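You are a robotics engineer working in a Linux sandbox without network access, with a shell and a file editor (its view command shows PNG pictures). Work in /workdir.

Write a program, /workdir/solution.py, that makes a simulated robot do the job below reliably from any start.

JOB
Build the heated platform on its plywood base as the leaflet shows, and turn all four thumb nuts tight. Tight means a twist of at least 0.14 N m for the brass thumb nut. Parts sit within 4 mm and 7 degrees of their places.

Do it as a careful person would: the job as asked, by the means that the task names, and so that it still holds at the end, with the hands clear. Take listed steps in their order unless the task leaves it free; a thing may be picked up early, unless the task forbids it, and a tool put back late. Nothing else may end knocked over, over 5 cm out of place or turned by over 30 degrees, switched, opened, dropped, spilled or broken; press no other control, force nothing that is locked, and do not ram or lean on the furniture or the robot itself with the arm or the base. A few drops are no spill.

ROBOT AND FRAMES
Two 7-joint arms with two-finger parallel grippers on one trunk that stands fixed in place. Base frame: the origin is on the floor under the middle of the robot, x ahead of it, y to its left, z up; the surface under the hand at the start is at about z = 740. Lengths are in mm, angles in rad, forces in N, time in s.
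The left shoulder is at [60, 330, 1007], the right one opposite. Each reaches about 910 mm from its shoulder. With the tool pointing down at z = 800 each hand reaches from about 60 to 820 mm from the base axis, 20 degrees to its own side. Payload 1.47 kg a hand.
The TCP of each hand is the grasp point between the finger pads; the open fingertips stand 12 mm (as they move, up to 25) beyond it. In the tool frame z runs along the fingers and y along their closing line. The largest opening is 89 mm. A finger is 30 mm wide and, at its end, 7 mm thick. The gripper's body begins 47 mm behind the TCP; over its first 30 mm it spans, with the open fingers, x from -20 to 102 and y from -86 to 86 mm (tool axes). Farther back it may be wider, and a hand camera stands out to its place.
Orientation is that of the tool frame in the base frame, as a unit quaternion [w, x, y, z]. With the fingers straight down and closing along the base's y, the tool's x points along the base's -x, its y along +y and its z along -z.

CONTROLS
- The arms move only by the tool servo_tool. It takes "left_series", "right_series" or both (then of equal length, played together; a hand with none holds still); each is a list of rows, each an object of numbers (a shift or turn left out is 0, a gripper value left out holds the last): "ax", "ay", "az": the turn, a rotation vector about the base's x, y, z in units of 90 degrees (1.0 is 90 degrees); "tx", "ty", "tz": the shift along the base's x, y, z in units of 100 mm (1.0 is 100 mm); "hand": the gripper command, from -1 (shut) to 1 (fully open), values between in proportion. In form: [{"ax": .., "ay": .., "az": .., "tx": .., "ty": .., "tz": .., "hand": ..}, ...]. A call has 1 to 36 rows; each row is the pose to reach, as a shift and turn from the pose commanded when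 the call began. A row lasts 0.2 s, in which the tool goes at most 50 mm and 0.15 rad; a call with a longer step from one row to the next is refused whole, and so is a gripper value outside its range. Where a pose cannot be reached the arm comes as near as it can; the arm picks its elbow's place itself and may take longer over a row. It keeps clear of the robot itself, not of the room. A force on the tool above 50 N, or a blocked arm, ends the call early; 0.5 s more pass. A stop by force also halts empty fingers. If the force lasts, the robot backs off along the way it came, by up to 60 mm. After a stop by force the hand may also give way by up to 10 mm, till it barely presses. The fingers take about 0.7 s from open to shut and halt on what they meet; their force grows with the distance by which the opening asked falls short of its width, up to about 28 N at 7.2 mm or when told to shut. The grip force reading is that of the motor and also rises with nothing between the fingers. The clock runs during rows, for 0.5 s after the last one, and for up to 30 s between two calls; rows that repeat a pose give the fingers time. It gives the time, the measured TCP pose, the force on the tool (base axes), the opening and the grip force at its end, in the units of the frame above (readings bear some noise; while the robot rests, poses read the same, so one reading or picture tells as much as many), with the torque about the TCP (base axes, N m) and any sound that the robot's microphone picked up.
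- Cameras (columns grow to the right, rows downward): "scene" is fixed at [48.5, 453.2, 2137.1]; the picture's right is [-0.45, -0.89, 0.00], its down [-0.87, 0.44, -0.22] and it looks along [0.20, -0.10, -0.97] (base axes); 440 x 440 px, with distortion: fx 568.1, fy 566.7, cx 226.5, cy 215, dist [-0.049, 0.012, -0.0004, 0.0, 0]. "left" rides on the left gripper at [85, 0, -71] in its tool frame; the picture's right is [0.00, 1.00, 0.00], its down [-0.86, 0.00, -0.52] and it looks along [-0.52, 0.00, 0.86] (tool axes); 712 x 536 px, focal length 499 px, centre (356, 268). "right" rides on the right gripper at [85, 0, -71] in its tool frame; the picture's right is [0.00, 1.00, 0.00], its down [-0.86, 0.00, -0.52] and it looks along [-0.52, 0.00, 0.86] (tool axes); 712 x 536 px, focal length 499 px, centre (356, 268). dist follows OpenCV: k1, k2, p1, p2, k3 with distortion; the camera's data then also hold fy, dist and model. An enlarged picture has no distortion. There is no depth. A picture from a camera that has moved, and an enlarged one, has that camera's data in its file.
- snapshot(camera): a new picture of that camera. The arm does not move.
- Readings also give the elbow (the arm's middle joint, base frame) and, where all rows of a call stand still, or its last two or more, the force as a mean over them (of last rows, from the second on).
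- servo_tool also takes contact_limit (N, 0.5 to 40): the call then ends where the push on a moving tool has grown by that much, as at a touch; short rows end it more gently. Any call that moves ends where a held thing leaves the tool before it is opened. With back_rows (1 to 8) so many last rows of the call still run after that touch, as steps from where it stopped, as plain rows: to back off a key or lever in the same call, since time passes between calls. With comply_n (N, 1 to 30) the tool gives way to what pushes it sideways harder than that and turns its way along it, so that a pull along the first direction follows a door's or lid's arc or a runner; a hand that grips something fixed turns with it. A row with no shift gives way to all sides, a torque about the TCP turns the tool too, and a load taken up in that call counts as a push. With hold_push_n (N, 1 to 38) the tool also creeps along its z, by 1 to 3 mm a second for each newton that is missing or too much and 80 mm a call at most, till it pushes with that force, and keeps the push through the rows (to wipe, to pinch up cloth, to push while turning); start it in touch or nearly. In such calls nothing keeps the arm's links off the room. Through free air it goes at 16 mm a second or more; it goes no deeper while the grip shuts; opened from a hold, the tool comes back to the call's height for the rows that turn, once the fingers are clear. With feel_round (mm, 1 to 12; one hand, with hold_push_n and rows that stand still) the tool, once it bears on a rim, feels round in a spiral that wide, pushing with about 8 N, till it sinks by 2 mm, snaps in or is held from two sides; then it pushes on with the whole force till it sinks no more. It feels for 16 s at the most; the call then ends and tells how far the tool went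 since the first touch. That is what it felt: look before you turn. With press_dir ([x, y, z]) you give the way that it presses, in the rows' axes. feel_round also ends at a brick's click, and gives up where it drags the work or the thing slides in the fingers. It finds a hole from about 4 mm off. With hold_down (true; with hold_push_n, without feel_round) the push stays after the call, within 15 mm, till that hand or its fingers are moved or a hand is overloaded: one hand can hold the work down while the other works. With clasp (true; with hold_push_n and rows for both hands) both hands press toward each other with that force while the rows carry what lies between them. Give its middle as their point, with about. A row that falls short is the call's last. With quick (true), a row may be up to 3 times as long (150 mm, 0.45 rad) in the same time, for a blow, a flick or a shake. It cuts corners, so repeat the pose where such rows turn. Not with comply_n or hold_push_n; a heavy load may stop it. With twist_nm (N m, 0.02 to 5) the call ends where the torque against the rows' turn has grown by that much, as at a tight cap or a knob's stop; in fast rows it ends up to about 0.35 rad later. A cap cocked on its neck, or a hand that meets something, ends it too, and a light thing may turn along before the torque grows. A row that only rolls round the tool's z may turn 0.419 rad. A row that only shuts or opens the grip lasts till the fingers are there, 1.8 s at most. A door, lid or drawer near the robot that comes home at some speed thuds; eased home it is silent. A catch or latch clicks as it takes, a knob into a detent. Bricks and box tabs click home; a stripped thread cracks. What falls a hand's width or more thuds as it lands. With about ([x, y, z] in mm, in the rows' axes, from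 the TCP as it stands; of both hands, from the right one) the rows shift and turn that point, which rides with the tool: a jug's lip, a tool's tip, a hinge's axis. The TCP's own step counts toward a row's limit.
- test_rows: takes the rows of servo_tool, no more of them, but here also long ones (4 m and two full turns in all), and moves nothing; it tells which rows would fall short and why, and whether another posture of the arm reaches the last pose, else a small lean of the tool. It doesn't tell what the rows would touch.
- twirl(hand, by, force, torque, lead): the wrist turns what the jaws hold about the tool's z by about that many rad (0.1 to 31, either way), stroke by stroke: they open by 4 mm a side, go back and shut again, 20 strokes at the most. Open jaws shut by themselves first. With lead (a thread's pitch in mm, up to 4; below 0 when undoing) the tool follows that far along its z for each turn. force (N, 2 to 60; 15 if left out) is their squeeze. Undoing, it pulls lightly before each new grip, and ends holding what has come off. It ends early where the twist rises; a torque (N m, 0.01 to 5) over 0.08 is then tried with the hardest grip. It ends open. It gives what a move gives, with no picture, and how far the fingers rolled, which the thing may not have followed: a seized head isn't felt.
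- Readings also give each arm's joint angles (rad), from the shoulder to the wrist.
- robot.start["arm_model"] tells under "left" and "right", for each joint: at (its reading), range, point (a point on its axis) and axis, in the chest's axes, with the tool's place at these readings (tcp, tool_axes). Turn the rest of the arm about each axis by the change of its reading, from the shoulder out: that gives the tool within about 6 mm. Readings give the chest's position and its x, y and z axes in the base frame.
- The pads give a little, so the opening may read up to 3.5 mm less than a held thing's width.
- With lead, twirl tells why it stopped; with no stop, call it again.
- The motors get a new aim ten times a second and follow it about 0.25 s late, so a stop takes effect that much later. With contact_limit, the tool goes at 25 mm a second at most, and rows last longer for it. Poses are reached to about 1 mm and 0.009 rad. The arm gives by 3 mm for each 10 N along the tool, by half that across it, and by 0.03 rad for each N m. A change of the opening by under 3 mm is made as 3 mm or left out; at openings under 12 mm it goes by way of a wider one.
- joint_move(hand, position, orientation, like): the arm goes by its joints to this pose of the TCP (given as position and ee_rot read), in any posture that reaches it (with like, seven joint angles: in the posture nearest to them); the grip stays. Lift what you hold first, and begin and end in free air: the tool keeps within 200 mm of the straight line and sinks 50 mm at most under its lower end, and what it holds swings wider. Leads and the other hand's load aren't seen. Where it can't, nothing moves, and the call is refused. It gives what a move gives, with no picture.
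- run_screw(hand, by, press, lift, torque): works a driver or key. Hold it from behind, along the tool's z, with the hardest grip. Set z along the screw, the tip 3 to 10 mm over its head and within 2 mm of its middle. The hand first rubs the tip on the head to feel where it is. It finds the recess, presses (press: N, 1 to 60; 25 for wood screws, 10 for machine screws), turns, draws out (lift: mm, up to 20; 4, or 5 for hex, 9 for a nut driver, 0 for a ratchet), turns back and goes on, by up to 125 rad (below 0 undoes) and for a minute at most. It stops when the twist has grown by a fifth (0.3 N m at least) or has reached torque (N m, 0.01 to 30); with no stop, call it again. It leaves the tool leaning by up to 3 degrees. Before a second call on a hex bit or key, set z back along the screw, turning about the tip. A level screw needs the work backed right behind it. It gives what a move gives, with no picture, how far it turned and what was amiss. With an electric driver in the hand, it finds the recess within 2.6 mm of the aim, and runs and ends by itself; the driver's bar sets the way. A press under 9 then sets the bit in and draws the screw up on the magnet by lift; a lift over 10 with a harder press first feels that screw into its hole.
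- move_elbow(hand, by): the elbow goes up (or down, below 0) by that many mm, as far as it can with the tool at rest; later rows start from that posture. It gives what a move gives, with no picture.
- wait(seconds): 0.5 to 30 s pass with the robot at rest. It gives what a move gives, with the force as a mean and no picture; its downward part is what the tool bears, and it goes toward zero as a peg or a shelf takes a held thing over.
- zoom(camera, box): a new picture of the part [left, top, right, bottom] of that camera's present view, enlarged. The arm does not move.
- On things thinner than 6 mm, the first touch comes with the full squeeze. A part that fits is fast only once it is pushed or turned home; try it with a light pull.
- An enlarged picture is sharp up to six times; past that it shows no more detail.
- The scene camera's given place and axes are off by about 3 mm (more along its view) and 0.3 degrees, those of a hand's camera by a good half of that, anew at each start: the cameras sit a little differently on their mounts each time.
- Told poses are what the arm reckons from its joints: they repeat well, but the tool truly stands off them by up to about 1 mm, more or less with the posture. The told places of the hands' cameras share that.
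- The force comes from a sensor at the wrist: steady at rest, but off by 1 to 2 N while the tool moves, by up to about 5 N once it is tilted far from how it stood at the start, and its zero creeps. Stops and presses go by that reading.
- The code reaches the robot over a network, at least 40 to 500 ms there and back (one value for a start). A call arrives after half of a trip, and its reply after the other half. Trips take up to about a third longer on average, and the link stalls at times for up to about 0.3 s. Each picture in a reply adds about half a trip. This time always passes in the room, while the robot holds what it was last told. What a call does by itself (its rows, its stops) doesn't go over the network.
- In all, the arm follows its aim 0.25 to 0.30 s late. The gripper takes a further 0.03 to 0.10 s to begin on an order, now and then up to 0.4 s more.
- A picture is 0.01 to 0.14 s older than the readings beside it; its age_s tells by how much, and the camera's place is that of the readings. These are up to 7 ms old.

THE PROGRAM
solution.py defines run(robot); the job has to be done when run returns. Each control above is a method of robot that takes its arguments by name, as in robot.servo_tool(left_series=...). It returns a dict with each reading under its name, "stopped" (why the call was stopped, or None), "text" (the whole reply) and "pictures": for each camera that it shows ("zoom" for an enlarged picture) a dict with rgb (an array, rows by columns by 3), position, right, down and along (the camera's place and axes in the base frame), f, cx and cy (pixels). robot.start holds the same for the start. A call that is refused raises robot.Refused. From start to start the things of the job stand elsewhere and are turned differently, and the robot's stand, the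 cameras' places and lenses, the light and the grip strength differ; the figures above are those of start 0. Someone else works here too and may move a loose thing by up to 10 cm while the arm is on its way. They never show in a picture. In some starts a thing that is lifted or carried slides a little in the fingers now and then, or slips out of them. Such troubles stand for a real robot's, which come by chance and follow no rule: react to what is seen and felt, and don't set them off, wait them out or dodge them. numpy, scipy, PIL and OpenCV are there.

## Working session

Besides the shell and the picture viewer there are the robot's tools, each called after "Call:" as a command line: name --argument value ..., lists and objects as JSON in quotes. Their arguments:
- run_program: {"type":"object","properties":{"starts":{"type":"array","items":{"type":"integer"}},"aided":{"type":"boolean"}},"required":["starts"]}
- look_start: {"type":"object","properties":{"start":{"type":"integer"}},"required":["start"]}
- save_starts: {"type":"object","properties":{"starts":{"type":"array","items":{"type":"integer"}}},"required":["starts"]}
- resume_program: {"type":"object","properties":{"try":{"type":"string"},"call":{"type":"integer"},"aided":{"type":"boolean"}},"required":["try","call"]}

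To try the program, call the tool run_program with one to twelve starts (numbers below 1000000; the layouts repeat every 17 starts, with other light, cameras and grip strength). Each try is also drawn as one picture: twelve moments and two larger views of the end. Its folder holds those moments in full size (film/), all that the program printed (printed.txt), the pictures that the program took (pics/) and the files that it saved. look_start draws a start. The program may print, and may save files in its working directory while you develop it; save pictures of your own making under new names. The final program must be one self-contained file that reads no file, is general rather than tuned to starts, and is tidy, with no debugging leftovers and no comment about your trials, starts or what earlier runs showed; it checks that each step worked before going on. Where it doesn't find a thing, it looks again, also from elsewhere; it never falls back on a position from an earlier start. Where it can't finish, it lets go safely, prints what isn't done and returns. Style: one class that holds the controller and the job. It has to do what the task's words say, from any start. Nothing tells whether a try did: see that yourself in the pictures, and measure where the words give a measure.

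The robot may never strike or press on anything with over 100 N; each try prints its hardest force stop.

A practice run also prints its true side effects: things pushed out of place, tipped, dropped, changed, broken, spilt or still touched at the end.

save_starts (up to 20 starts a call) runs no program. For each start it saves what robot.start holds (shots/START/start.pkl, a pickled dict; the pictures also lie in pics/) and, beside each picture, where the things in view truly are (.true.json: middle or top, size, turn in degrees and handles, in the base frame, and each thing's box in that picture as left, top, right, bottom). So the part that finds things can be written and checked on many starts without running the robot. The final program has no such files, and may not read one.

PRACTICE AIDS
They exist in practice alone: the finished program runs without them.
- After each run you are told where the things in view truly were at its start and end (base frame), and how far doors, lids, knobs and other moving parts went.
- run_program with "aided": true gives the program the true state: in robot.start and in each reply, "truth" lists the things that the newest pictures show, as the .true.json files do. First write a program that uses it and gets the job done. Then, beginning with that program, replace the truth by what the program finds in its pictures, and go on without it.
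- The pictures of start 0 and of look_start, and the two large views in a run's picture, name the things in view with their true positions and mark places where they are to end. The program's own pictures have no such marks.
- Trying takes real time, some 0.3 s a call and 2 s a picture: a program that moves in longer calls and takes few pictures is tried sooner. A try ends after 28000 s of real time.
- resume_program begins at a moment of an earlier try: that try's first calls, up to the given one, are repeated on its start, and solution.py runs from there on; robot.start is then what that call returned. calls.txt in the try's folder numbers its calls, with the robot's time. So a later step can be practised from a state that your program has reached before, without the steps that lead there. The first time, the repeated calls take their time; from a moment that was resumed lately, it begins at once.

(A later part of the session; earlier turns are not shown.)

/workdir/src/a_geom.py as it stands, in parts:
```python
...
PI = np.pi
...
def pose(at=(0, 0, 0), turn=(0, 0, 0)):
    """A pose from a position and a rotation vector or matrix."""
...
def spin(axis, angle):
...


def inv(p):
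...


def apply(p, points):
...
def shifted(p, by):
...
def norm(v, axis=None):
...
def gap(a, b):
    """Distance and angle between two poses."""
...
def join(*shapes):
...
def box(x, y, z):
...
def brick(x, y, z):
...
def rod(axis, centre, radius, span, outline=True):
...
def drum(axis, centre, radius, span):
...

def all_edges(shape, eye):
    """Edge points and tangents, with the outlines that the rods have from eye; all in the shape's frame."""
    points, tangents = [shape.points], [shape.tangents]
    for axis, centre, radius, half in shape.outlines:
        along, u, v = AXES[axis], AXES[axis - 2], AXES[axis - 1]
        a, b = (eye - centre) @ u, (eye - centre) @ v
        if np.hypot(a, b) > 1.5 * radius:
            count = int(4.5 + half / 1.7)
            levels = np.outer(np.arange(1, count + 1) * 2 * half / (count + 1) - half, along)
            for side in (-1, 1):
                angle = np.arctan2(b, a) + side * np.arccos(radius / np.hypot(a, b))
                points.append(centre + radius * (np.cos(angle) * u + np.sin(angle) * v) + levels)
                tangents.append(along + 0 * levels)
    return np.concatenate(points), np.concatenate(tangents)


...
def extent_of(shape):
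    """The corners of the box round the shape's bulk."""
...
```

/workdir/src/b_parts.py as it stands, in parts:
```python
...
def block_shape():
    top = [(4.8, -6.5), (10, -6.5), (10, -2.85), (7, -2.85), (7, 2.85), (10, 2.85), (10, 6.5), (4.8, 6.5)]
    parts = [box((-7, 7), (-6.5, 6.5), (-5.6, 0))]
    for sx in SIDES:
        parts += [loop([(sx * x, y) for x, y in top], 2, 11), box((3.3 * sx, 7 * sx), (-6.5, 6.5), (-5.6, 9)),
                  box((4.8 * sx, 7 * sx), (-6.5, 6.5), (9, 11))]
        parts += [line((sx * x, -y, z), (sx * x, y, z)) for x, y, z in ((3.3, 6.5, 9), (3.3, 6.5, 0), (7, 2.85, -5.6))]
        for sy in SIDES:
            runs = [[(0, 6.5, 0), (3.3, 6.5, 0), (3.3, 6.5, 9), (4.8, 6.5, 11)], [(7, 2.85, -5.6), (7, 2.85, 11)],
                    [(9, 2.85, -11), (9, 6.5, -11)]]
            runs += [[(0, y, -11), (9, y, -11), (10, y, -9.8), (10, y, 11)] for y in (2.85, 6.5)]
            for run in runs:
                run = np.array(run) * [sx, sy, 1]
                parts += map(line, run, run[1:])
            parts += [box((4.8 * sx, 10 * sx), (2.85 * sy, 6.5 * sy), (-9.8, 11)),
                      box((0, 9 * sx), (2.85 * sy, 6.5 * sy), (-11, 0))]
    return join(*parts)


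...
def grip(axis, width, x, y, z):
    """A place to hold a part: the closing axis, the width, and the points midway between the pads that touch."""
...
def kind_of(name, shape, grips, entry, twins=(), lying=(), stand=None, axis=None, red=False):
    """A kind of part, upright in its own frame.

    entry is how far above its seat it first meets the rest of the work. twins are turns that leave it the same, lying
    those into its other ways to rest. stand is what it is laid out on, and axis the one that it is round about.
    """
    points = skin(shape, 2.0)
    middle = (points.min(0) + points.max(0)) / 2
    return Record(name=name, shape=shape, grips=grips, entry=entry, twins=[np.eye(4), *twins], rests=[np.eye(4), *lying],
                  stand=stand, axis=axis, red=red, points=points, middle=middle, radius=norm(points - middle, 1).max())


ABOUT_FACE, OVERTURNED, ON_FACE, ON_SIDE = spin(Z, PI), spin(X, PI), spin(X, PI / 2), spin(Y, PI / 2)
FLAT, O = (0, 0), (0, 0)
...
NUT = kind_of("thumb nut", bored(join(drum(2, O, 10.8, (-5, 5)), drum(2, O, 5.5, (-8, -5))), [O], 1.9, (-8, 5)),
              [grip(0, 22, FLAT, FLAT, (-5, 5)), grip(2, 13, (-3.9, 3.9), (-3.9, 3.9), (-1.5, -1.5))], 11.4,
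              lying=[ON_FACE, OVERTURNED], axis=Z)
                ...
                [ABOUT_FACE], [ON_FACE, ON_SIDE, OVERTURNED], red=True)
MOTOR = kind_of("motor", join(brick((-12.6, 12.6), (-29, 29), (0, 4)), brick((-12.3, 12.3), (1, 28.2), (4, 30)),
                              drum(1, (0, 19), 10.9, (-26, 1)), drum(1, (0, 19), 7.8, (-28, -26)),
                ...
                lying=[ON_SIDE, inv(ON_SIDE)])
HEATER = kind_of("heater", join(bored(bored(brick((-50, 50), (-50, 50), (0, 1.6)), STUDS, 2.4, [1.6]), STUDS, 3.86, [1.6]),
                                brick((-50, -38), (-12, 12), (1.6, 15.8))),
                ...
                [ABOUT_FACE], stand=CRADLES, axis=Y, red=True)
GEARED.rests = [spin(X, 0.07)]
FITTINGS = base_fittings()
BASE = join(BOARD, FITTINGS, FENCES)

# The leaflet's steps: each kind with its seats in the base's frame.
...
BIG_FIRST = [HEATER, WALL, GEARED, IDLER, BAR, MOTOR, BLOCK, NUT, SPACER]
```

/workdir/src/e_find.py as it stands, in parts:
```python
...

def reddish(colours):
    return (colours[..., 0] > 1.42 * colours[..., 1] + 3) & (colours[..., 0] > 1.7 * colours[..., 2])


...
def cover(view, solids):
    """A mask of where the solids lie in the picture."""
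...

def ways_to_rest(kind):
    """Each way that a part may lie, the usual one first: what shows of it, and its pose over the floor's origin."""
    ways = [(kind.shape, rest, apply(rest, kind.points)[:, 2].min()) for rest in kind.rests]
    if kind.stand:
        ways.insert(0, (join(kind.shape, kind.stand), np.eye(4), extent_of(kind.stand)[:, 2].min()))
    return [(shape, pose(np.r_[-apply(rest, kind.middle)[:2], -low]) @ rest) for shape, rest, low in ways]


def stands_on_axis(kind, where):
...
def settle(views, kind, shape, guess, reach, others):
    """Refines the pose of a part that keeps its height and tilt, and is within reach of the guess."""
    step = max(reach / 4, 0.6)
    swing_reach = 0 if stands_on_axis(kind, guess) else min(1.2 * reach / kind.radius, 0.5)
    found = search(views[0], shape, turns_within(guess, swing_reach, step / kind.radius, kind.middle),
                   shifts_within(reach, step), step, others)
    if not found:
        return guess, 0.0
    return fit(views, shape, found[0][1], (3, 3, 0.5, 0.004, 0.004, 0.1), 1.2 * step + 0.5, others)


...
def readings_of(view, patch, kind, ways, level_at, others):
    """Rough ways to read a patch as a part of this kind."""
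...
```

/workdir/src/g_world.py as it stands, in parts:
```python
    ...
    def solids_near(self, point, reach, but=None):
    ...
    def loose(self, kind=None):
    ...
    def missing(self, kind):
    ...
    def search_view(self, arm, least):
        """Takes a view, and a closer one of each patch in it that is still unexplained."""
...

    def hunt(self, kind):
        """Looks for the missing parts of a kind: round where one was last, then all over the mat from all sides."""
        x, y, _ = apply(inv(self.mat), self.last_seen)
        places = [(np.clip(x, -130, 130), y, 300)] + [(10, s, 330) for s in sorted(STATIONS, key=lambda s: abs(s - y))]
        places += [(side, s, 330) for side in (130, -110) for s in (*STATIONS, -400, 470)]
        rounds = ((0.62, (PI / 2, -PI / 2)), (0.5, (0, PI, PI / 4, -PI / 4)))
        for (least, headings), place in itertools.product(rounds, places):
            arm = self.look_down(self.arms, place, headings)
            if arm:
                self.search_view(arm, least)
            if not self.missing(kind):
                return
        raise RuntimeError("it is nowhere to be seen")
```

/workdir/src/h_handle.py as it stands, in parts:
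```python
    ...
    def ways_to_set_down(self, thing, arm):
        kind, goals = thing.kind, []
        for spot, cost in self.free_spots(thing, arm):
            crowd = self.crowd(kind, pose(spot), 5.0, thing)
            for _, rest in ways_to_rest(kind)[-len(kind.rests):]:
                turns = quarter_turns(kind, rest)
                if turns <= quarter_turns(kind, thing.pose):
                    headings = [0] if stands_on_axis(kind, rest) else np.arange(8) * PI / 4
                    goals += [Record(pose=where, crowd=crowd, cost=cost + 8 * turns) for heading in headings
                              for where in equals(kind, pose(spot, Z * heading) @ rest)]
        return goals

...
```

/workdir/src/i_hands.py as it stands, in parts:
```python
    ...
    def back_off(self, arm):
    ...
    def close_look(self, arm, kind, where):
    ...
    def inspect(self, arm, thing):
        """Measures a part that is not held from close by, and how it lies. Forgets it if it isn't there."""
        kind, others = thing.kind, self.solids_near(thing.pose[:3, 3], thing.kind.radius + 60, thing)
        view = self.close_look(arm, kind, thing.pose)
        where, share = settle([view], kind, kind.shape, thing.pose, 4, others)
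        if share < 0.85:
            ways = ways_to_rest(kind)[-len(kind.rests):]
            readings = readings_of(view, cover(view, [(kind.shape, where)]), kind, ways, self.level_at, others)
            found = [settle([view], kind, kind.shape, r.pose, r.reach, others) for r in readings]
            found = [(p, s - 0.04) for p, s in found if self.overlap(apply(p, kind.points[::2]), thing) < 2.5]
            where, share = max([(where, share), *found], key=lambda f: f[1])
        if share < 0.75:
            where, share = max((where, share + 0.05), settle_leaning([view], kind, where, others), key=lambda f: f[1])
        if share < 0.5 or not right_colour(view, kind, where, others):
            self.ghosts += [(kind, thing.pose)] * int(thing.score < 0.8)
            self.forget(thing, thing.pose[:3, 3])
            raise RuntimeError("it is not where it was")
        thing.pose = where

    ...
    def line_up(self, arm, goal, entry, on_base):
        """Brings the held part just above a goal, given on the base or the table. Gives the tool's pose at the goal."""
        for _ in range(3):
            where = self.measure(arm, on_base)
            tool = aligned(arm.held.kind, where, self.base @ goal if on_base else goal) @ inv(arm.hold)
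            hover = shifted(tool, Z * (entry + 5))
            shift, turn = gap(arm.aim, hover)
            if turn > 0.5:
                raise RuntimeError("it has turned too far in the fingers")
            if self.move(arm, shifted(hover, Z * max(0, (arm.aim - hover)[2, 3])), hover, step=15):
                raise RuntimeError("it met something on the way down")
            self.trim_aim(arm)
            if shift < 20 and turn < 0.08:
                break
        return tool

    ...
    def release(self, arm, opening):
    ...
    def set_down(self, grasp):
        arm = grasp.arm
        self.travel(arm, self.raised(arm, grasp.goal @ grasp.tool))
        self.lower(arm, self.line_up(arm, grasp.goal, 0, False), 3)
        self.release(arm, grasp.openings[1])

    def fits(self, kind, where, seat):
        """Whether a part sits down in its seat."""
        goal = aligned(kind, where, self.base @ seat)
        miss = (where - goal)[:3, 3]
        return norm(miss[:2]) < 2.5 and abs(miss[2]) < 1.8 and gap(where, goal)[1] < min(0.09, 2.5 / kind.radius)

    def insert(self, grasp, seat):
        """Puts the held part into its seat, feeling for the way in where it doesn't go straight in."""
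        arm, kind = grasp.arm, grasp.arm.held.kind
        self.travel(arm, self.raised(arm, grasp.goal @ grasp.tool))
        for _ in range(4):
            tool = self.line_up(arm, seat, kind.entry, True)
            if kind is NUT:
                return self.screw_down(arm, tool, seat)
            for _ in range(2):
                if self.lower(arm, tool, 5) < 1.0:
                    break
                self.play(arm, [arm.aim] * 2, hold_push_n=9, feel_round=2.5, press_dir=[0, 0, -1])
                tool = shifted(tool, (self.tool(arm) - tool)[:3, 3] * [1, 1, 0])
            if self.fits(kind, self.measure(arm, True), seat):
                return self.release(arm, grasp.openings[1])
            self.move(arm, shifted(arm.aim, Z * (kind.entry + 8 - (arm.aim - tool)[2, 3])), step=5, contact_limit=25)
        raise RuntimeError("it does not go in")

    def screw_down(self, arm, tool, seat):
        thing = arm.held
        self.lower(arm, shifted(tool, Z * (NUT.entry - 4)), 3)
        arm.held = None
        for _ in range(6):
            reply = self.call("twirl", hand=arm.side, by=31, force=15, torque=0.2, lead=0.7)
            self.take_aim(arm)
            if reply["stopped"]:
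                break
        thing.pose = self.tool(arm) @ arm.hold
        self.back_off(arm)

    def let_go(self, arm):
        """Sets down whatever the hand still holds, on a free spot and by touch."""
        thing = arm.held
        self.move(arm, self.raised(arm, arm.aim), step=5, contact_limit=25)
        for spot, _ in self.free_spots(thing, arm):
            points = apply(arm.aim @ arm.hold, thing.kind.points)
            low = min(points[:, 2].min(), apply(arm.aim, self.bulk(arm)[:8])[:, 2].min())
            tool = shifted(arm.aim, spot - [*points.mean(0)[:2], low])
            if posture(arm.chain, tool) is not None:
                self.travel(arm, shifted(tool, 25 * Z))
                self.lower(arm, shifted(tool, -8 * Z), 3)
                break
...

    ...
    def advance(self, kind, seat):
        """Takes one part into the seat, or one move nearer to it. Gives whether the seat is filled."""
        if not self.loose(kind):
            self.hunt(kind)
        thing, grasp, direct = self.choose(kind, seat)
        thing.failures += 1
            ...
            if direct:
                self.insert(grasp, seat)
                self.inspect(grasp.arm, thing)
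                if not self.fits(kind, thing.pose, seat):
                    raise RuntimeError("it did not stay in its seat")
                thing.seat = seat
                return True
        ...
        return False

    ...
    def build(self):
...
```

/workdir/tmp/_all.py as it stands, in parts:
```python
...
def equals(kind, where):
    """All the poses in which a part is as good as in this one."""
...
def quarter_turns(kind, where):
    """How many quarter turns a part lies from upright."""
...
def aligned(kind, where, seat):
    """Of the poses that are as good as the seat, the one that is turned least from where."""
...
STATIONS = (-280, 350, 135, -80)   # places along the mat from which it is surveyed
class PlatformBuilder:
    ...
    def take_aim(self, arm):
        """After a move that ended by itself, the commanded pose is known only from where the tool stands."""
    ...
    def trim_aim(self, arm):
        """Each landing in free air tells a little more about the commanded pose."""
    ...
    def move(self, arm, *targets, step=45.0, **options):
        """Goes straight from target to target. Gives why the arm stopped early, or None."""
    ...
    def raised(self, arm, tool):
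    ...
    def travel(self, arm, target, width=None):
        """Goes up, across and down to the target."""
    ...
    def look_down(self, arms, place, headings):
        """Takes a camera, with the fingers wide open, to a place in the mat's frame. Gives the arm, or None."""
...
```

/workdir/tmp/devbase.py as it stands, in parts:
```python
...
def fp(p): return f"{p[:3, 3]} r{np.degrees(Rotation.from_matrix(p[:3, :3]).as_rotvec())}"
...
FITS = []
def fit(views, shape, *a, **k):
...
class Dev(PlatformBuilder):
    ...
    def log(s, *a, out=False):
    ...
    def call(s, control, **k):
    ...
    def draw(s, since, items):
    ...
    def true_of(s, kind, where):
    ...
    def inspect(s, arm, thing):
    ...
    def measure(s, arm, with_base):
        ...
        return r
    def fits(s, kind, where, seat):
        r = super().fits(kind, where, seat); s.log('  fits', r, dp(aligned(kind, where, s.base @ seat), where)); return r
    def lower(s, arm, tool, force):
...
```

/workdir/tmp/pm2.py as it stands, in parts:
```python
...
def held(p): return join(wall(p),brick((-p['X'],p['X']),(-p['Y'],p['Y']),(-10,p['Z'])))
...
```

View /workdir/tmp/a.png

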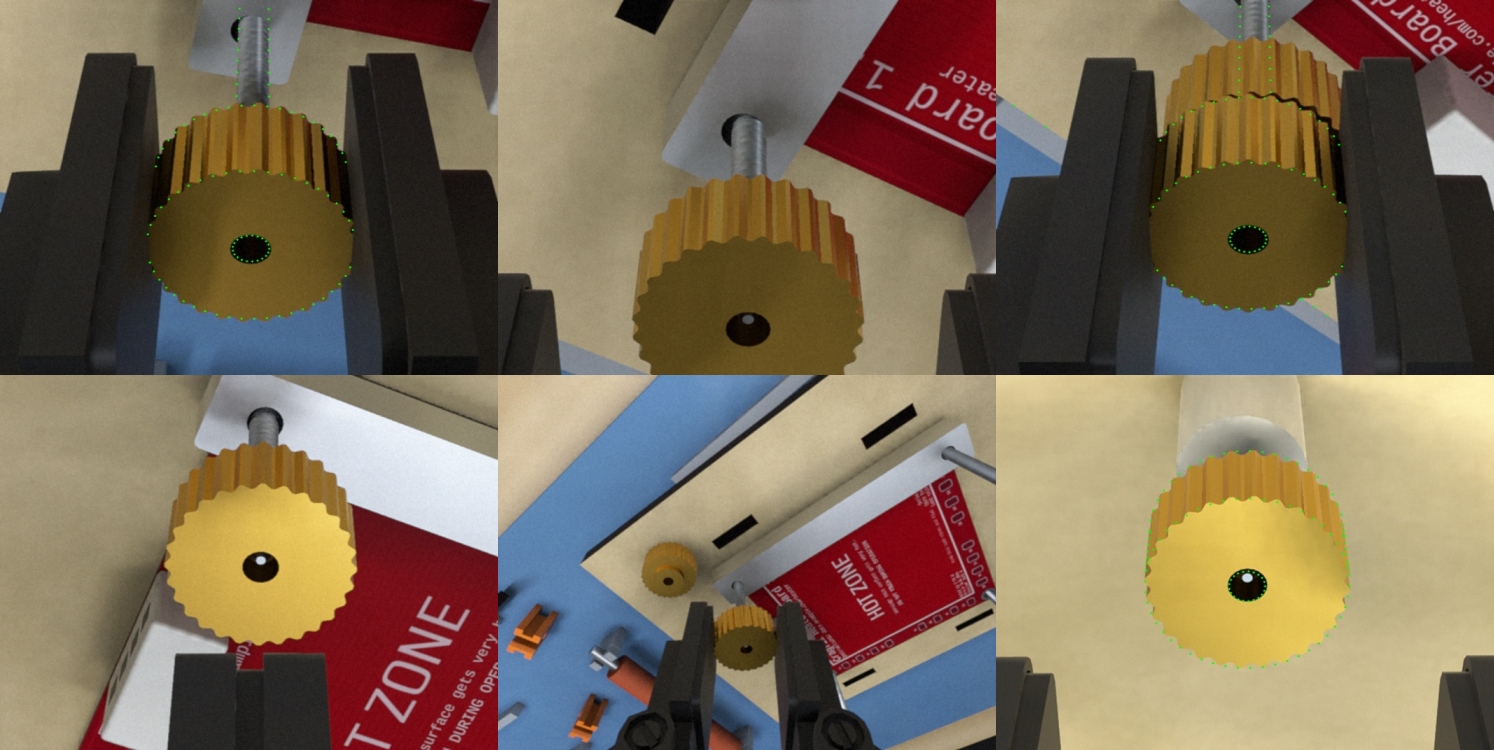

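```bash
cd /workdir && python3 - <<'E'
import re
def sub(f,a,b,n=1):
    s=open(f).read(); assert s.count(a)>=1,(f,a); open(f,'w').write(s.replace(a,b) if n==0 else s.replace(a,b,n))
sub('src/a_geom.py','''def all_edges(''','''def rounded_box(x, y, z, radius):
    outer = np.array([x, y, z], float)
    inner, parts = outer + [radius, -radius], []
    for axis in range(3):
        parts.append(box(*np.where(AXES[axis][:, None], outer, inner)))
        parts += [rod(axis, centre, radius, inner[axis]) for centre in itertools.product(*np.delete(inner, axis, 0))]
    return join(*parts)


def all_edges(''')
p='src/b_parts.py'
sub(p,'-5.6, 0))]','-7, 0))]'); sub(p,'(-5.6, 9)','(-7, 9)'); sub(p,'(7, 2.85, -5.6)','(7, 2.85, -7)',0)
s=open(p).read(); a=s.index('MOTOR = kind_of'); b=s.index('HEATER = kind_of')
s=s[:a]+'''MOTOR = kind_of("motor", join(brick((-12.6, 12.6), (-28.6, 28.6), (0, 3.6)), rounded_box((-12.25, 12.25), (0, 27.8), (3.6, 30), 2),
                              drum(1, (0, 17), 10.95, (-26.8, 0)), drum(1, (0, 17), 7.7, (-29, -26.8)),
                              rod(1, (0, 17), 2.4, (27.8, 44)), drum(1, (0, 17), 11.8, (36.1, 41.9))),
                [grip(0, 24.5, FLAT, (2, 26), (6, 28)), grip(1, 73, (-1.8, 1.8), (7.5, 7.5), (15.2, 18.8))], 5,
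                lying=[ON_SIDE, inv(ON_SIDE), OVERTURNED])
'''+s[b:]
open(p,'w').write(s)
sub(p,'14.6)','16)'); sub(p,'17.6)','19)',0); sub(p,', 20.4,',', 19,')
sub(p,'''GEARED.rests = [spin(X, 0.07)]
''','''GEARED.rests = [spin(X, 0.07)]
NUT.leaning = [spin(X, PI / 6), spin(X, PI / 4)]
THREAD, PITCH, TWIST = 4.2, 0.7, 0.2   # how far above its seat a nut meets the thread; the twist asked for, in N m
''')
sub(p,'''stand=stand, axis=axis, red=red, points''','''leaning=[], stand=stand, axis=axis, red=red, points''')
sub(p,'''    those into its other ways to rest. stand''','''    those into its other ways to rest, leaning those from which it falls upright. stand''')
sub('src/e_find.py','''def ways_to_rest(kind):
    """Each way that a part may lie, the usual one first: what shows of it, and its pose over the floor's origin."""
    ways = [(kind.shape, rest, apply(rest, kind.points)[:, 2].min()) for rest in kind.rests]
    if kind.stand:
        ways.insert(0, (join(kind.shape, kind.stand), np.eye(4), extent_of(kind.stand)[:, 2].min()))
    return [(shape, pose(np.r_[-apply(rest, kind.middle)[:2], -low]) @ rest) for shape, rest, low in ways]
''','''def on_floor(kind, turn, points=None):
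    """The pose of a part that is turned so and touches the floor, with its middle over the origin."""
    low = apply(turn, kind.points if points is None else points)[:, 2].min()
    return pose(np.r_[-apply(turn, kind.middle)[:2], -low]) @ turn


def ways_to_rest(kind, stand=True):
    """Each way that a part may lie, the usual one first: what shows of it, and its pose on the floor."""
    ways = [(kind.shape, on_floor(kind, rest)) for rest in kind.rests]
    if stand and kind.stand:
        ways.insert(0, (join(kind.shape, kind.stand), on_floor(kind, np.eye(4), extent_of(kind.stand))))
    return ways
''')
s=open('src/h_handle.py').read(); a=s.index('            for _, rest in ways_to_rest'); b=s.index('        return goals')
s=s[:a]+'''            for rest in kind.rests + kind.leaning:
                turns = np.arccos(rest[2, 2]) / (PI / 2) * (kind.axis is not Y)
                if turns < quarter_turns(kind, thing.pose) + 0.1:
                    upright = stands_on_axis(kind, rest)
                    for heading in [0] if upright else np.arange(8) * PI / 4:
                        poses = equals(kind, pose(spot, Z * heading) @ on_floor(kind, rest))
                        poses = poses[::12] if kind.axis is Z and not upright else poses
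                        goals += [Record(pose=where, crowd=crowd, cost=cost + 8 * turns) for where in poses]
'''+s[b:]
open('src/h_handle.py','w').write(s)
p='src/i_hands.py'
sub(p,'''        where, share = settle([view], kind, kind.shape, thing.pose, 4, others)
        if share < 0.85:
            ways = ways_to_rest(kind)[-len(kind.rests):]
            readings = readings_of(view, cover(view, [(kind.shape, where)]), kind, ways, self.level_at, others)
''','''        where, share = max(fit([view], kind.shape, thing.pose, LYING, 2, others),
                           settle([view], kind, kind.shape, thing.pose, 4, others), key=lambda f: f[1])
        if share < 0.85 or quarter_turns(kind, where):
            patch = cover(view, [(kind.shape, where)])
            readings = readings_of(view, patch, kind, ways_to_rest(kind, False), self.level_at, others)
''')
sub('src/e_find.py','(3, 3, 0.5, 0.004, 0.004, 0.1), 1.2','LYING, 1.2')
sub('src/e_find.py','''def reddish(''','''LYING = (3, 3, 0.5, 0.004, 0.004, 0.1)   # the spread of a fit for a part that keeps its height and tilt


def reddish(''')
sub(p,'hover, step=15):','hover, step=5, contact_limit=8):')
s=open(p).read(); a=s.index('    def fits('); b=s.index('    def let_go(')
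s=s[:a]+'''    def fits(self, kind, where, seat):
        """Whether a part sits down in its seat."""
        goal = aligned(kind, where, self.base @ seat)
        miss = (where - goal)[:3, 3]
        return norm(miss[:2]) < 2.5 and -3 < miss[2] < 2 and gap(where, goal)[1] < min(0.09, 2.5 / kind.radius)

    def seated(self, arm, thing, seat):
        """Looks whether a part that was let go sits in its seat."""
        kind, goal = thing.kind, aligned(thing.kind, thing.pose, self.base @ seat)
        others = self.solids_near(goal[:3, 3], kind.radius + 60, thing)
        where, share = fit([self.close_look(arm, kind, goal)], kind.shape, goal, (0.3, 0.3, 2, 0.03, 0.03, 0.03), 3, others)
        if share > 0.7:
            thing.pose = where
        else:
            self.inspect(arm, thing)
        return self.fits(kind, thing.pose, seat)

    def insert(self, arm, seat):
        """Lowers the held part into its seat. Where it stops short, lifts it, measures anew and aims a little aside."""
        kind = arm.held.kind
        rise = THREAD * (kind is NUT)
        seat = shifted(seat, rise * Z)
        for aside in (0, 0, X, -X, Y, -Y):
            tool = self.line_up(arm, shifted(seat, 0.8 * aside), kind.entry - rise, True)
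            if self.lower(arm, tool, 4) < 2.2 and self.fits(kind, self.measure(arm, True), seat):
                return
            self.move(arm, shifted(arm.aim, Z * (kind.entry - rise + 7 - (arm.aim - tool)[2, 3])), step=5, contact_limit=12)
            self.trim_aim(arm)
        raise RuntimeError("it does not go in")

    def twirl(self, arm, by):
        """Turns the nut between the fingers till something stops it. Gives what that was."""
        for _ in range(5):
            stopped = self.call("twirl", hand=arm.side, by=by, torque=TWIST, lead=np.sign(by) * PITCH)["stopped"]
            self.take_aim(arm)
            if stopped:
                return stopped
        return "no stop"

    def tighten(self, arm):
        """Turns the held nut down its stud and leaves it. Gives whether the twist rose as far as was asked."""
        thing, arm.held = arm.held, None
        stopped = self.twirl(arm, 31)
        thing.pose = self.tool(arm) @ arm.hold
        self.back_off(arm)
        return "rose to the torque" in stopped

'''+s[b:]
open(p,'w').write(s)
sub(p,'''        self.release(arm, grasp.openings[1])

    def fits''','''        thing = arm.held
        self.release(arm, grasp.openings[1])
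        self.inspect(arm, thing)

    def fits''')
sub(p,'''        if not self.loose(kind):
            self.hunt(kind)
''','''        if self.last_seen is not None or not self.loose(kind):
            self.hunt(kind)
''')
sub(p,'''                self.insert(grasp, seat)
                self.inspect(grasp.arm, thing)
                if not self.fits(kind, thing.pose, seat):
                    raise RuntimeError("it did not stay in its seat")
''','''                arm = grasp.arm
                self.travel(arm, self.raised(arm, grasp.goal @ grasp.tool))
                self.insert(arm, seat)
                if kind is NUT:
                    if not self.tighten(arm):
                        raise RuntimeError("it did not get tight")
                else:
                    self.release(arm, grasp.openings[1])
                if not self.seated(arm, thing, seat):
                    raise RuntimeError("it did not stay in its seat")
''')
s=open('src/g_world.py').read(); a=s.index('    def hunt(')
s=s[:a]+'''    def hunt(self, kind):
        """Looks for the missing parts round where one was last and along the mat; for one of this kind, from all sides."""
        x, y, _ = apply(inv(self.mat), self.mat[:3, 3] if self.last_seen is None else self.last_seen)
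        self.last_seen = None
        places = [(np.clip(x, -130, 130), y, 300)] + [(10, s, 330) for s in sorted(STATIONS, key=lambda s: abs(s - y))]
        places += [(side, s, 330) for side in (130, -110) for s in (*STATIONS, -400, 470)]
        rounds = ((0.62, (PI / 2, -PI / 2)), (0.5, (0, PI, PI / 4, -PI / 4)))
        for count, ((least, headings), place) in enumerate(itertools.product(rounds, places)):
            if self.loose(kind) and (count > len(STATIONS) or not any(map(self.missing, BIG_FIRST))):
                return
            arm = self.look_down(self.arms, place, headings)
            if arm:
                self.search_view(arm, least)
        if not self.loose(kind):
            raise RuntimeError("it is nowhere to be seen")
'''
open('src/g_world.py','w').write(s)
E
cat >> tmp/devbase.py <<'E'
    def seated(s, arm, thing, seat):
        n = s.n; FITS.clear(); r = super().seated(arm, thing, seat)
        s.draw(n, [(thing.kind.shape, thing.pose)]); s.log('  seated', r, np.array([f[1] for f in FITS]), s.true_of(thing.kind, thing.pose)); return r
    def hunt(s, kind):
        m = [k.name for k in BIG_FIRST if s.missing(k)]; t = s.readings['time_s']; old = list(s.things)
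        try: super().hunt(kind)
        finally:
            if m: s.log('HUNT', m, '->', [k.name for k in BIG_FIRST if s.missing(k)], [(x.kind.name, fp(x.pose), round(x.score, 2)) for x in s.things if all(x is not o for o in old)], f"{s.readings['time_s'] - t:.0f}s", out=True)
E
cat > tmp/efull.py <<'E'

def run(robot):
    b = Dev(robot); b.tries = 6
    b.build()
E
cd tmp; OMP_NUM_THREADS=1 timeout 550 python3 -u t14.py 0 5 7 14 16 1 3
```

```text
0 20s 3.7 spaL2.1 spaL2.2 spaL2.3 spaL2.3 walL2.0 walR2.2 beaL2.2 beaL2.4 beaL2.2 beaL2.3 motL3.1 heaL2.0 claL2.5 claR2.2 thuL2.6 thuL2.8 thuL2.8 thuR2.7 geaR3.1(0,15) idlL2.9(0,30)
5 25s 8.4 spaL2.1 spaL2.1 spaL2.2 spaL2.2 walL2.1 walL2.1 beaL2.0 beaL1.9 beaL2.0 beaL2.0 motL3.7 heaL2.0 claL2.1 claL2.0 thuL2.6 thuL2.7 thuL3.0 thu>L9.6(30,15) thuL7.2(45,0) geaL3.2(0,15) idlL2.8(0,30)
7 23s 4.9 spaL2.1 spaL2.1 spaL2.2 spaL2.2 walL2.1 walL2.0 beaL1.9 beaL3.0(15,15) beaL2.2 bea>L10.7 bea>L6.8(30,60) beaL2.1 motL3.4 heaL2.0 claL4.1 claL2.0 thuL2.8 thuL2.7 thuL2.7 thu>L9.7(30,15) thuL6.7(45,0) geaL3.4(15,15) idlL3.0(0,30)
14 19s 6.9 spaL2.1 spaL2.1 spaL2.1 spa>L11.1(30,60) spaL2.2 walL2.1 walL2.1 beaL2.1 beaL2.1 beaL2.1 beaL2.0 motL3.1 heaL2.0 claL2.1 claL2.1 thuL2.6 thuL2.7 thuL2.7 thuL2.8 geaL3.1(0,15) idlL2.8(0,30)
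16 10s 2.0 spaL2.1 spaL2.3 spaL2.2 spaL2.2 walL2.1 walL2.0 beaL2.7 beaL2.1 beaL2.0 beaL2.0 motL3.1 heaL2.0 claL2.2 claL2.1 thuL2.7 thuL2.7 thuL2.7 thuL2.8 geaL3.2(0,15) idlL2.8(0,30)
1 17s 2.5 spaL2.2 spaL2.1 spaL2.2 spaL2.2 walL2.0 walL2.1 beaL1.9 beaL2.2 bea>L7.7(30,60) beaL2.2 bea>L7.1(30,60) beaL2.2 motL3.1 heaL2.0 claL5.1 claL2.0 thuL2.6 thuL3.0 thuL2.8 thuL2.7 geaL3.2(0,15) idlL3.1(0,30)
3 14s 2.5 spaL2.1 spaL2.1 spaL2.1 spaL2.2 walL2.1 walL2.0 beaL2.2 beaL2.1 beaL2.1 beaL2.0 motL3.7 heaL2.0 claL2.1 claL2.1 thuL2.6 thuL2.7 thuL3.0 thuL3.1 geaL3.0(0,15) idlL2.8(0,30)
```

```bash
cd /workdir && ./mk tmp/efull.py
```

```text
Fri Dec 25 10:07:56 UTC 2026
```

Call:
run_program --starts '[12,18,22,31]' --aided true

```text
start 12: the program ran to its end; ended at 1394 s after 406 calls; force stops 0; side effects: none; picture: runs/011_start12/film.png
truly, at the start (base frame, mm): platform wall middle [531.0, 552.0, 767.0], turned -90.0 degrees; clamp bar middle [270.0, 440.0, 755.0], turned 50.0 degrees; idler roller middle [408.0, 455.0, 769.0], turned -90.0 degrees; platform wall middle [531.0, 28.0, 767.0], turned -90.0 degrees; clamp bar middle [285.0, 214.0, 755.0], turned -90.0 degrees; geared roller middle [413.0, 125.0, 769.0], turned -90.0 degrees; nylon spacer middle [327.0, 635.0, 761.0], turned -14.0 degrees; bearing block middle [473.0, 525.0, 761.0], turned -90.0 degrees; nylon spacer middle [364.0, 671.0, 761.0], turned 49.0 degrees; bearing block middle [441.0, 493.0, 761.0], turned -147.0 degrees; nylon spacer middle [289.0, 635.0, 761.0], turned -90.0 degrees; bearing block middle [363.0, 515.0, 761.0], turned -1.0 degrees; nylon spacer middle [332.0, 582.0, 761.0], turned -128.0 degrees; bearing block middle [321.0, 542.0, 761.0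], turned 35.0 degrees; platform heater middle [439.0, 600.0, 768.0], turned -90.0 degrees; roller motor middle [360.0, -108.0, 764.0], turned 25.0 degrees
truly, at the end (base frame, mm): platform wall middle [484.0, 303.0, 767.0], turned -90.0 degrees; clamp bar middle [376.0, 304.0, 788.0], turned 90.0 degrees; idler roller middle [423.0, 375.0, 779.0], turned -90.0 degrees; platform wall middle [360.0, 303.0, 767.0], turned -90.0 degrees; clamp bar middle [468.0, 304.0, 788.0], turned -89.0 degrees; geared roller middle [426.0, 231.0, 779.0], turned -90.0 degrees; nylon spacer middle [467.0, 256.0, 771.0], turned -47.0 degrees; bearing block middle [484.0, 231.0, 776.0], turned -90.0 degrees; nylon spacer middle [375.0, 257.0, 771.0], turned 4.0 degrees; bearing block middle [484.0, 375.0, 776.0], turned -89.0 degrees; nylon spacer middle [376.0, 349.0, 771.0], turned -97.0 degrees; bearing block middle [360.0, 374.0, 776.0], turned -90.0 degrees; nylon spacer middle [468.0, 349.0, 771.0], turned -119.0 degrees; bearing block middle [360.0, 231.0, 776.0], turned -90.0 degrees; platform heater middle [422.0, 302.0, 790.0], turned -90.0 degrees; roller motor middle [467.0, 202.0, 775.0], turned -90.0 degrees
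[10 27s] survey missing ['motor'] base [423.29 302.36 758.36] r[ -0.     0.   -90.03] real 89
solution.py:1292: RuntimeWarning: overflow encountered in scalar negative
  for patch in sorted(self.patches(view), key=lambda patch: -patch.sum())[:4]:
[23 82s] HUNT ['motor'] -> [] [('motor', '[ 363.38 -111.14  745.24] r[12.83 -3.59 26.14]', np.float64(0.79))] 55s
[25 103s] TROUBLE spacer it is not where it was
spacer: it is not where it was
[27 108s] HUNT ['spacer'] -> [] [('spacer', '[284.7  554.96 760.09] r[-0.01  0.01 -0.  ]', np.float64(0.95))] 5s
[278 576s] TROUBLE clamp bar it did not stay in its seat
clamp bar: it did not stay in its seat
The platform is built.

start 18: the program ran to its end; ended at 1068 s after 442 calls; force stops 6, the hardest at 65 N; side effects: pf side0 is still touched; pf nut1 is still touched; picture: runs/011_start18/film.png
truly, at the start (base frame, mm): platform wall middle [631.0, 502.0, 767.0], turned -90.0 degrees; clamp bar middle [466.0, 376.0, 755.0], turned 177.0 degrees; idler roller middle [508.0, 405.0, 769.0], turned -90.0 degrees; platform wall middle [631.0, -22.0, 767.0], turned -90.0 degrees; clamp bar middle [385.0, 164.0, 755.0], turned -90.0 degrees; geared roller middle [514.0, 75.0, 769.0], turned -90.0 degrees; nylon spacer middle [450.0, 568.0, 761.0], turned -146.0 degrees; bearing block middle [558.0, 447.0, 761.0], turned -62.0 degrees; nylon spacer middle [404.0, 517.0, 761.0], turned -57.0 degrees; bearing block middle [449.0, 478.0, 761.0], turned 32.0 degrees; nylon spacer middle [389.0, 585.0, 761.0], turned -90.0 degrees; bearing block middle [491.0, 641.0, 746.0], turned 180.0 degrees; nylon spacer middle [486.0, 436.0, 761.0], turned 173.0 degrees; bearing block middle [434.0, 656.0, 750.0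], turned -81.0 degrees; platform heater middle [539.0, 550.0, 768.0], turned -90.0 degrees; roller motor middle [579.0, 2.0, 765.0], turned -17.0 degrees
truly, at the end (base frame, mm): platform wall middle [576.0, 63.0, 800.0], turned -99.0 degrees; clamp bar middle [558.0, 61.0, 821.0], turned 81.0 degrees; idler roller middle [508.0, 405.0, 769.0], turned -90.0 degrees; platform wall middle [453.0, 82.0, 800.0], turned -99.0 degrees; clamp bar middle [468.0, 74.0, 820.0], turned -99.0 degrees; bearing block middle [586.0, 129.0, 828.0], turned -99.0 degrees; nylon spacer middle [553.0, 21.0, 791.0], turned -77.0 degrees; bearing block middle [564.0, -8.0, 789.0], turned -99.0 degrees; nylon spacer middle [461.0, 35.0, 791.0], turned -137.0 degrees; bearing block middle [463.0, 148.0, 827.0], turned 81.0 degrees; nylon spacer middle [566.0, 109.0, 816.0], turned 157.0 degrees; bearing block middle [442.0, 11.0, 788.0], turned 81.0 degrees; platform heater middle [512.0, 67.0, 822.0], turned -99.0 degrees; roller motor middle [543.0, -32.0, 780.0], turned -99.0 degrees; brass thumb nut middle [399.0, -108.0, 756.0], turned 180.0 degrees; brass thumb nut middle [551.0, 14.0, 819.0], turned -111.0 degrees
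[10 23s] survey missing [] base [523.46 251.82 758.56] r[ -0.    -0.   -89.98] real 105
[271 494s] TROUBLE clamp bar it does not go in
clamp bar: it does not go in
solution.py:1292: RuntimeWarning: overflow encountered in scalar negative
  for patch in sorted(self.patches(view), key=lambda patch: -patch.sum())[:4]:
[279 506s] HUNT ['clamp bar'] -> [] [('clamp bar', '[422.67 501.89 756.08] r[ -1.15   1.95 -89.92]', np.float64(0.85))] 3s
[292 532s] TROUBLE clamp bar it did not stay in its seat
clamp bar: it did not stay in its seat
[323 586s] TROUBLE clamp bar it does not go in
clamp bar: it does not go in
[330 597s] HUNT ['clamp bar'] -> [] [('clamp bar', '[496.13 -64.48 753.84] r[ -0.    -0.   -89.79]', np.float64(0.8))] 2s
[397 997s] TROUBLE thumb nut it did not stay in its seat
thumb nut: it did not stay in its seat
[405 1009s] TROUBLE thumb nut the base is not where it was
thumb nut: the base is not where it was
thumb nut: the left hand did not get there
thumb nut: the left hand did not get there
thumb nut: the left hand did not get there
thumb nut: the left hand did not get there
thumb nut: the left hand did not get there
thumb nut: the left hand did not get there
thumb nut: the left hand did not get there
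thumb nut: the left hand did not get there
thumb nut: the left hand did not get there
thumb nut: the left hand did not get there
[440 1064s] INSTALL thumb nut [46.  46.  41.6] False 247s real 3600
withdrawing: the left hand did not get there
Not fitted: thumb nut, thumb nut, thumb nut, geared roller, idler roller

start 22: the program ran to its end; ended at 1152 s after 358 calls; force stops 0; side effects: none; picture: runs/011_start22/film.png
truly, at the start (base frame, mm): platform wall middle [681.0, 552.0, 767.0], turned -90.0 degrees; clamp bar middle [463.0, 306.0, 755.0], turned -105.0 degrees; idler roller middle [558.0, 455.0, 769.0], turned -90.0 degrees; platform wall middle [681.0, 28.0, 767.0], turned -90.0 degrees; clamp bar middle [420.0, 179.0, 755.0], turned 31.0 degrees; geared roller middle [564.0, 125.0, 769.0], turned -90.0 degrees; nylon spacer middle [478.0, 576.0, 761.0], turned 85.0 degrees; bearing block middle [612.0, 495.0, 761.0], turned 151.0 degrees; nylon spacer middle [487.0, 664.0, 761.0], turned 92.0 degrees; bearing block middle [551.0, 676.0, 761.0], turned 87.0 degrees; nylon spacer middle [454.0, 622.0, 761.0], turned 2.0 degrees; bearing block middle [446.0, 570.0, 761.0], turned 98.0 degrees; nylon spacer middle [474.0, 488.0, 761.0], turned 31.0 degrees; bearing block middle [533.0, 501.0, 761.0], turned 112.0 degrees; platform heater middle [589.0, 600.0, 768.0], turned -90.0 degrees; roller motor middle [625.0, 4.0, 765.0], turned 135.0 degrees
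truly, at the end (base frame, mm): platform wall middle [634.0, 304.0, 767.0], turned -90.0 degrees; clamp bar middle [617.0, 304.0, 788.0], turned -90.0 degrees; idler roller middle [573.0, 376.0, 779.0], turned -90.0 degrees; platform wall middle [510.0, 304.0, 767.0], turned -90.0 degrees; clamp bar middle [525.0, 304.0, 788.0], turned 90.0 degrees; geared roller middle [578.0, 231.0, 779.0], turned -90.0 degrees; nylon spacer middle [618.0, 258.0, 771.0], turned 45.0 degrees; bearing block middle [634.0, 376.0, 776.0], turned 90.0 degrees; bearing block middle [510.0, 231.0, 776.0], turned 90.0 degrees; nylon spacer middle [526.0, 350.0, 771.0], turned -20.0 degrees; bearing block middle [509.0, 375.0, 776.0], turned 90.0 degrees; nylon spacer middle [618.0, 350.0, 771.0], turned -14.0 degrees; bearing block middle [635.0, 231.0, 776.0], turned 90.0 degrees; platform heater middle [571.0, 304.0, 790.0], turned -90.0 degrees; roller motor middle [618.0, 203.0, 775.0], turned -90.0 degrees; brass thumb nut middle [618.0, 350.0, 800.0], turned 26.0 degrees
[10 22s] survey missing [] base [573.15 302.97 758.78] r[  0.    -0.   -89.93] real 78
[217 346s] TROUBLE clamp bar it did not stay in its seat
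clamp bar: it did not stay in its seat
The platform is built.

start 31: the program ran to its end; ended at 184 s after 62 calls; force stops 0; side effects: none; picture: runs/011_start31/film.png
truly, at the start (base frame, mm): platform wall middle [681.0, 602.0, 767.0], turned -90.0 degrees; clamp bar middle [432.0, 437.0, 755.0], turned 66.0 degrees; idler roller middle [558.0, 505.0, 769.0], turned -90.0 degrees; platform wall middle [681.0, 78.0, 767.0], turned -90.0 degrees; clamp bar middle [418.0, 205.0, 755.0], turned -170.0 degrees; geared roller middle [564.0, 175.0, 769.0], turned -90.0 degrees; nylon spacer middle [450.0, 744.0, 747.0], turned -18.0 degrees; bearing block middle [717.0, 532.0, 751.0], turned 98.0 degrees; nylon spacer middle [505.0, 612.0, 761.0], turned -66.0 degrees; bearing block middle [558.0, 553.0, 761.0], turned 174.0 degrees; nylon spacer middle [476.0, 540.0, 761.0], turned -166.0 degrees; bearing block middle [439.0, 630.0, 761.0], turned -16.0 degrees; nylon spacer middle [488.0, 680.0, 761.0], turned 62.0 degrees; bearing block middle [443.0, 575.0, 761.0], turned 0.0 degrees; platform heater middle [589.0, 650.0, 768.0], turned -90.0 degrees; roller motor middle [418.0, -43.0, 765.0], turned 145.0 degrees
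truly, at the end (base frame, mm): platform wall middle [681.0, 602.0, 767.0], turned -90.0 degrees; clamp bar middle [432.0, 437.0, 755.0], turned 66.0 degrees; idler roller middle [558.0, 505.0, 769.0], turned -90.0 degrees; platform wall middle [681.0, 78.0, 767.0], turned -90.0 degrees; clamp bar middle [418.0, 205.0, 755.0], turned -170.0 degrees; geared roller middle [564.0, 175.0, 769.0], turned -90.0 degrees; nylon spacer middle [450.0, 744.0, 747.0], turned -18.0 degrees; bearing block middle [717.0, 532.0, 751.0], turned 98.0 degrees; nylon spacer middle [619.0, 307.0, 771.0], turned -71.0 degrees; bearing block middle [558.0, 553.0, 761.0], turned 174.0 degrees; nylon spacer middle [619.0, 399.0, 771.0], turned 154.0 degrees; bearing block middle [439.0, 630.0, 761.0], turned -16.0 degrees; nylon spacer middle [527.0, 399.0, 771.0], turned 62.0 degrees; bearing block middle [443.0, 575.0, 761.0], turned 0.0 degrees; platform heater middle [589.0, 650.0, 768.0], turned -90.0 degrees; roller motor middle [418.0, -43.0, 765.0], turned 145.0 degrees
[10 23s] survey missing [] base [574.   351.37 758.69] r[ -0.     0.   -90.09] real 73
[56 132s] TROUBLE spacer the left hand did not get there
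spacer: the left hand did not get there
[57 142s] TROUBLE spacer the left hand did not get there
spacer: the left hand did not get there
[58 153s] TROUBLE spacer the left hand did not get there
spacer: the left hand did not get there
[59 163s] TROUBLE spacer the left hand did not get there
spacer: the left hand did not get there
[60 172s] TROUBLE spacer the left hand did not get there
spacer: the left hand did not get there
[61 181s] TROUBLE spacer the left hand did not get there
spacer: the left hand did not get there
[61 181s] INSTALL spacer [ 46. -46.  11.] False 62s real 350
Not fitted: spacer, wall, wall, bearing block, bearing block, bearing block, bearing block, motor, heater, clamp bar, clamp bar, thumb nut, thumb nut, thumb nut, thumb nut, geared roller, idler roller
```

```bash
cd /workdir; ./lg 011_start31 54 57 a | cut -c1-200; echo; grep -h INSTALL runs/011_start22/log.txt | sed -E 's/.*INSTALL//; s/ +/ /g' | tr '\n' ';'; echo; ./lg 011_start22 196 232
```

```text
[54 119s] l 3r [-0. 0.13 40.] 1.3s -> [527.5 397.6 829.] F [0.1 -0.2 -0.2] o 22.1 0.1 
[55 119s] fits True d[-0.06 -0. 0.14] r[-0.02 -0.09 0.]
[55 119s] seated True [0.98] tr[-0.63 0.75 -0.1] yaw 62.0 tilt 0
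[55 119s] INSTALL spacer [-46. -46. 11.] True 24s real 237
[55 119s] choose spacer [451.44 742.58 748.04] RELAY left cost 11.0 w 16 open [26.0, 22.0] tool [0. -21.45 15.85] r[-90.73 -90.73 -52.38] tilts [30, 60] 9.8cpu
[56 132s] l 11r [-65.58 379.17 -24.16] h-0.41 13.1s -> [462.7 772.8 849.] F [-0.8 -1.5 1.4] o 26.0 0.3 
[56 132s] TROUBLE spacer the left hand did not get there
[56 132s] choose spacer [451.44 742.58 748.04] RELAY left cost 10.9 w 16 open [26.0, 22.0] tool [0. -21.45 15.85] r[-90.73 -90.73 -52.38] tilts [30, 60] 9.4cpu
[57 142s] l 3r [-0.74 4.07 -44.88] h-0.41 10.5s -> [461.2 772.8 847.7] F [-0.8 -1.1 1.] o 26.0 0.1 
[57 142s] TROUBLE spacer the left hand did not get there
[57 142s] choose spacer [451.44 742.58 748.04] RELAY left cost 10.9 w 16 open [26.0, 22.0] tool [0. -21.45 15.85] r[-90.73 -90.73 -52.38] tilts [30, 60] 9.5cpu

 spacer [-46. 46. 11.] True 50s real 142; spacer [46. 46. 11.] True 25s real 190; spacer [-46. -46. 11.] True 23s real 244; spacer [ 46. -46. 11.] True 25s real 299; wall [ 0. 62. 0.] True 22s real 351; wall [ 0. -62. 0.] True 22s real 400; bearing block [-72. 62. 16.] True 23s real 458; bearing block [72. 62. 16.] True 21s real 508; bearing block [-72. -62. 16.] True 22s real 565; bearing block [ 72. -62. 16.] True 22s real 618; motor [101.6 38. 0. ] True 31s real 673; heater [ 0. 0. 22.] True 20s real 708; clamp bar [ 0. 46. 28.6] True 38s real 818; clamp bar [ 0. -46. 28.6] True 20s real 895; thumb nut [-46. 46. 41.6] True 163s real 1666; thumb nut [46. 46. 41.6] True 172s real 2118; thumb nut [-46. -46. 41.6] True 173s real 2654; thumb nut [ 46. -46. 41.6] True 209s real 3138; geared roller [72. 0. 19.] True 23s real 3199; idler roller [-72. 0. 19.] True 22s real 3255;
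[198 319s] measure hold d[-0.17 0.03 -0.08] r[-0.01 -0.06 -0.1] base d[0.12 0.24 0.31] r[0.13 0.06 -0.02] [0.89 0.89 0.88 0.99] in base [0.66 -0.72 58.94] r[0.25 -0.39 0.07] tr[0.81 0.05 0.35] yaw -90.0 tilt 0
[200 324s] lower left -0.26 d[0.12 -0.08 -0.26] r[0.07 0.03 -0.]
[201 324s] measure hold d[-0.01 0.01 -0.13] r[-0.11 -0.12 0.04] base d[0.17 -0.05 -0.24] r[0.05 -0.05 0.] [0.84 0.84 0.83 0.93] in base [-0.03 0.03 22.04] r[-0.14 -0.07 0.03] tr[-0.12 0.47 0.49] yaw -90.0 tilt 0
[201 324s] fits True d[0.03 0.03 0.04] r[-0.07 0.14 0.03]
[204 327s] fits True d[0.24 0.22 0.08] r[-0.13 0.06 -0.03]
[204 327s] seated True [0.89] tr[-0.32 0.26 0.44] yaw -90.0 tilt 0
[204 327s] INSTALL heater [0. 0. 22.] True 20s real 708
[204 327s] choose clamp bar [462.76 305.93 753.9] direct left cost 2.1 w 14 open [24.0, 20.0] tool [0. 0. 23.66] r[180. 0. 0.] tilts [0, 0] 0.5cpu
[206 331s] inspect clamp bar [463.05 307.44 754.31] r[0.04 -0.05 75.26] d[0.3 1.52 0.41] r[0.06 -0.01 0.01] [0.95 0.95] tr[-0.05 -1.44 0.69] yaw -105.0 tilt 0
[211 339s] measure hold d[-1.25 0. -1.32] r[0.01 0.34 0.01] base d[-0.06 -0.45 -0.15] r[-0.15 0.08 -0.05] [0.97 0.92 0.91 0.93] in base [0.55 45.19 64.75] r[0.77 -0.35 179.95] tr[-0.27 0.61 -0.13] yaw -90.0 tilt 0
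[213 344s] l 12r [0.05 -0.02 -27.61] {cl4} 3.3s -> [619.3 303.7 811.5] F [-0.4 0.3 0.7] o 14.0 27.4 stopped in row 12 
[213 344s] lower left 1.05 d[0.23 0.1 1.05] r[-0.08 0.11 -0.13]
[214 344s] measure hold d[0.11 0.01 -0.16] r[-0.03 0.09 0.] base d[0.07 0.04 0.19] r[0.07 -0.08 -0.05] [0.9 0.88 0.88 0.94] in base [-0.22 46.17 29.57] r[-0.11 0.24 179.97] tr[-0.25 -0.07 -0.2] yaw -90.0 tilt 1
[214 344s] fits True d[0.17 0.22 0.97] r[-0.07 0.15 -0.03]
[217 346s] fits False d[0.36 0.3 0.96] r[0.58 -2.75 0.02]
[217 346s] seated False [0.91] tr[-0.44 -0.16 -1.2] yaw -90.0 tilt 0
[217 346s] TROUBLE clamp bar it did not stay in its seat
[217 346s] choose clamp bar [619.44 303.16 789.2] direct left cost 2.0 w 14 open [24.0, 20.0] tool [0. 0. 23.66] r[180. 0. 0.] tilts [3, 0] 1.9cpu
[219 350s] inspect clamp bar [619.57 303.24 789.26] r[-1.65 -2.69 89.68] d[0.13 0.08 0.07] r[0.07 0.01 0.01] [0.94 0.94] tr[-0.57 -0.24 -1.26] yaw -90.0 tilt 0
[224 356s] measure hold d[0.18 0.1 0.28] r[0.05 -0.06 -0.] base d[-0.09 0.09 0.08] r[-0.05 0.02 0.02] [0.91 0.81 0.83 0.91] in base [0.5 46.59 63.34] r[0.24 0.15 179.96] tr[-0.58 -0.51 -1.04] yaw -90.0 tilt 3
[226 362s] l 12r [0.22 -0.1 -27.55] {cl4} 3.8s -> [619.2 302.7 813.9] F [-0.3 0.2 0.] o 14.0 27.8 stopped in row 12 
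[226 362s] lower left 1.44 d[0.32 -0.24 1.44] r[0.47 -0.11 -0.01]
[227 362s] measure hold d[0.06 -0.01 -0.03] r[0.05 0.05 -0.02] base d[-0.09 -0.1 0.13] r[0.05 -0.02 -0.] [0.82 0.81 0.83 0.97] in base [-0.13 46.48 29.93] r[-0.71 0.15 -179.88] tr[-0.38 0. -0.78] yaw -90.0 tilt 3
[227 362s] fits True d[0.48 0.13 1.33] r[0.45 -0.1 0.12]
[230 365s] fits True d[0.37 0.33 -0.02] r[0.14 0.3 0.14]
[230 365s] seated True [0.94] tr[-0.27 -0.2 -0.43] yaw -90.0 tilt 0
[230 365s] INSTALL clamp bar [0. 46. 28.6] True 38s real 818
[230 365s] choose clamp bar [419.79 178.94 753.97] direct left cost 2.1 w 14 open [24.0, 20.0] tool [0. 0. 22.99] r[180. 0. 0.] tilts [0, 0] 0.5cpu
[232 369s] inspect clamp bar [420.03 179.04 754.33] r[0.07 0.05 31.4] d[0.24 0.11 0.36] r[0.02 -0.03 0.2] [0.96 0.96] tr[-0.03 -0.04 0.67] yaw 31.0 tilt 0
```

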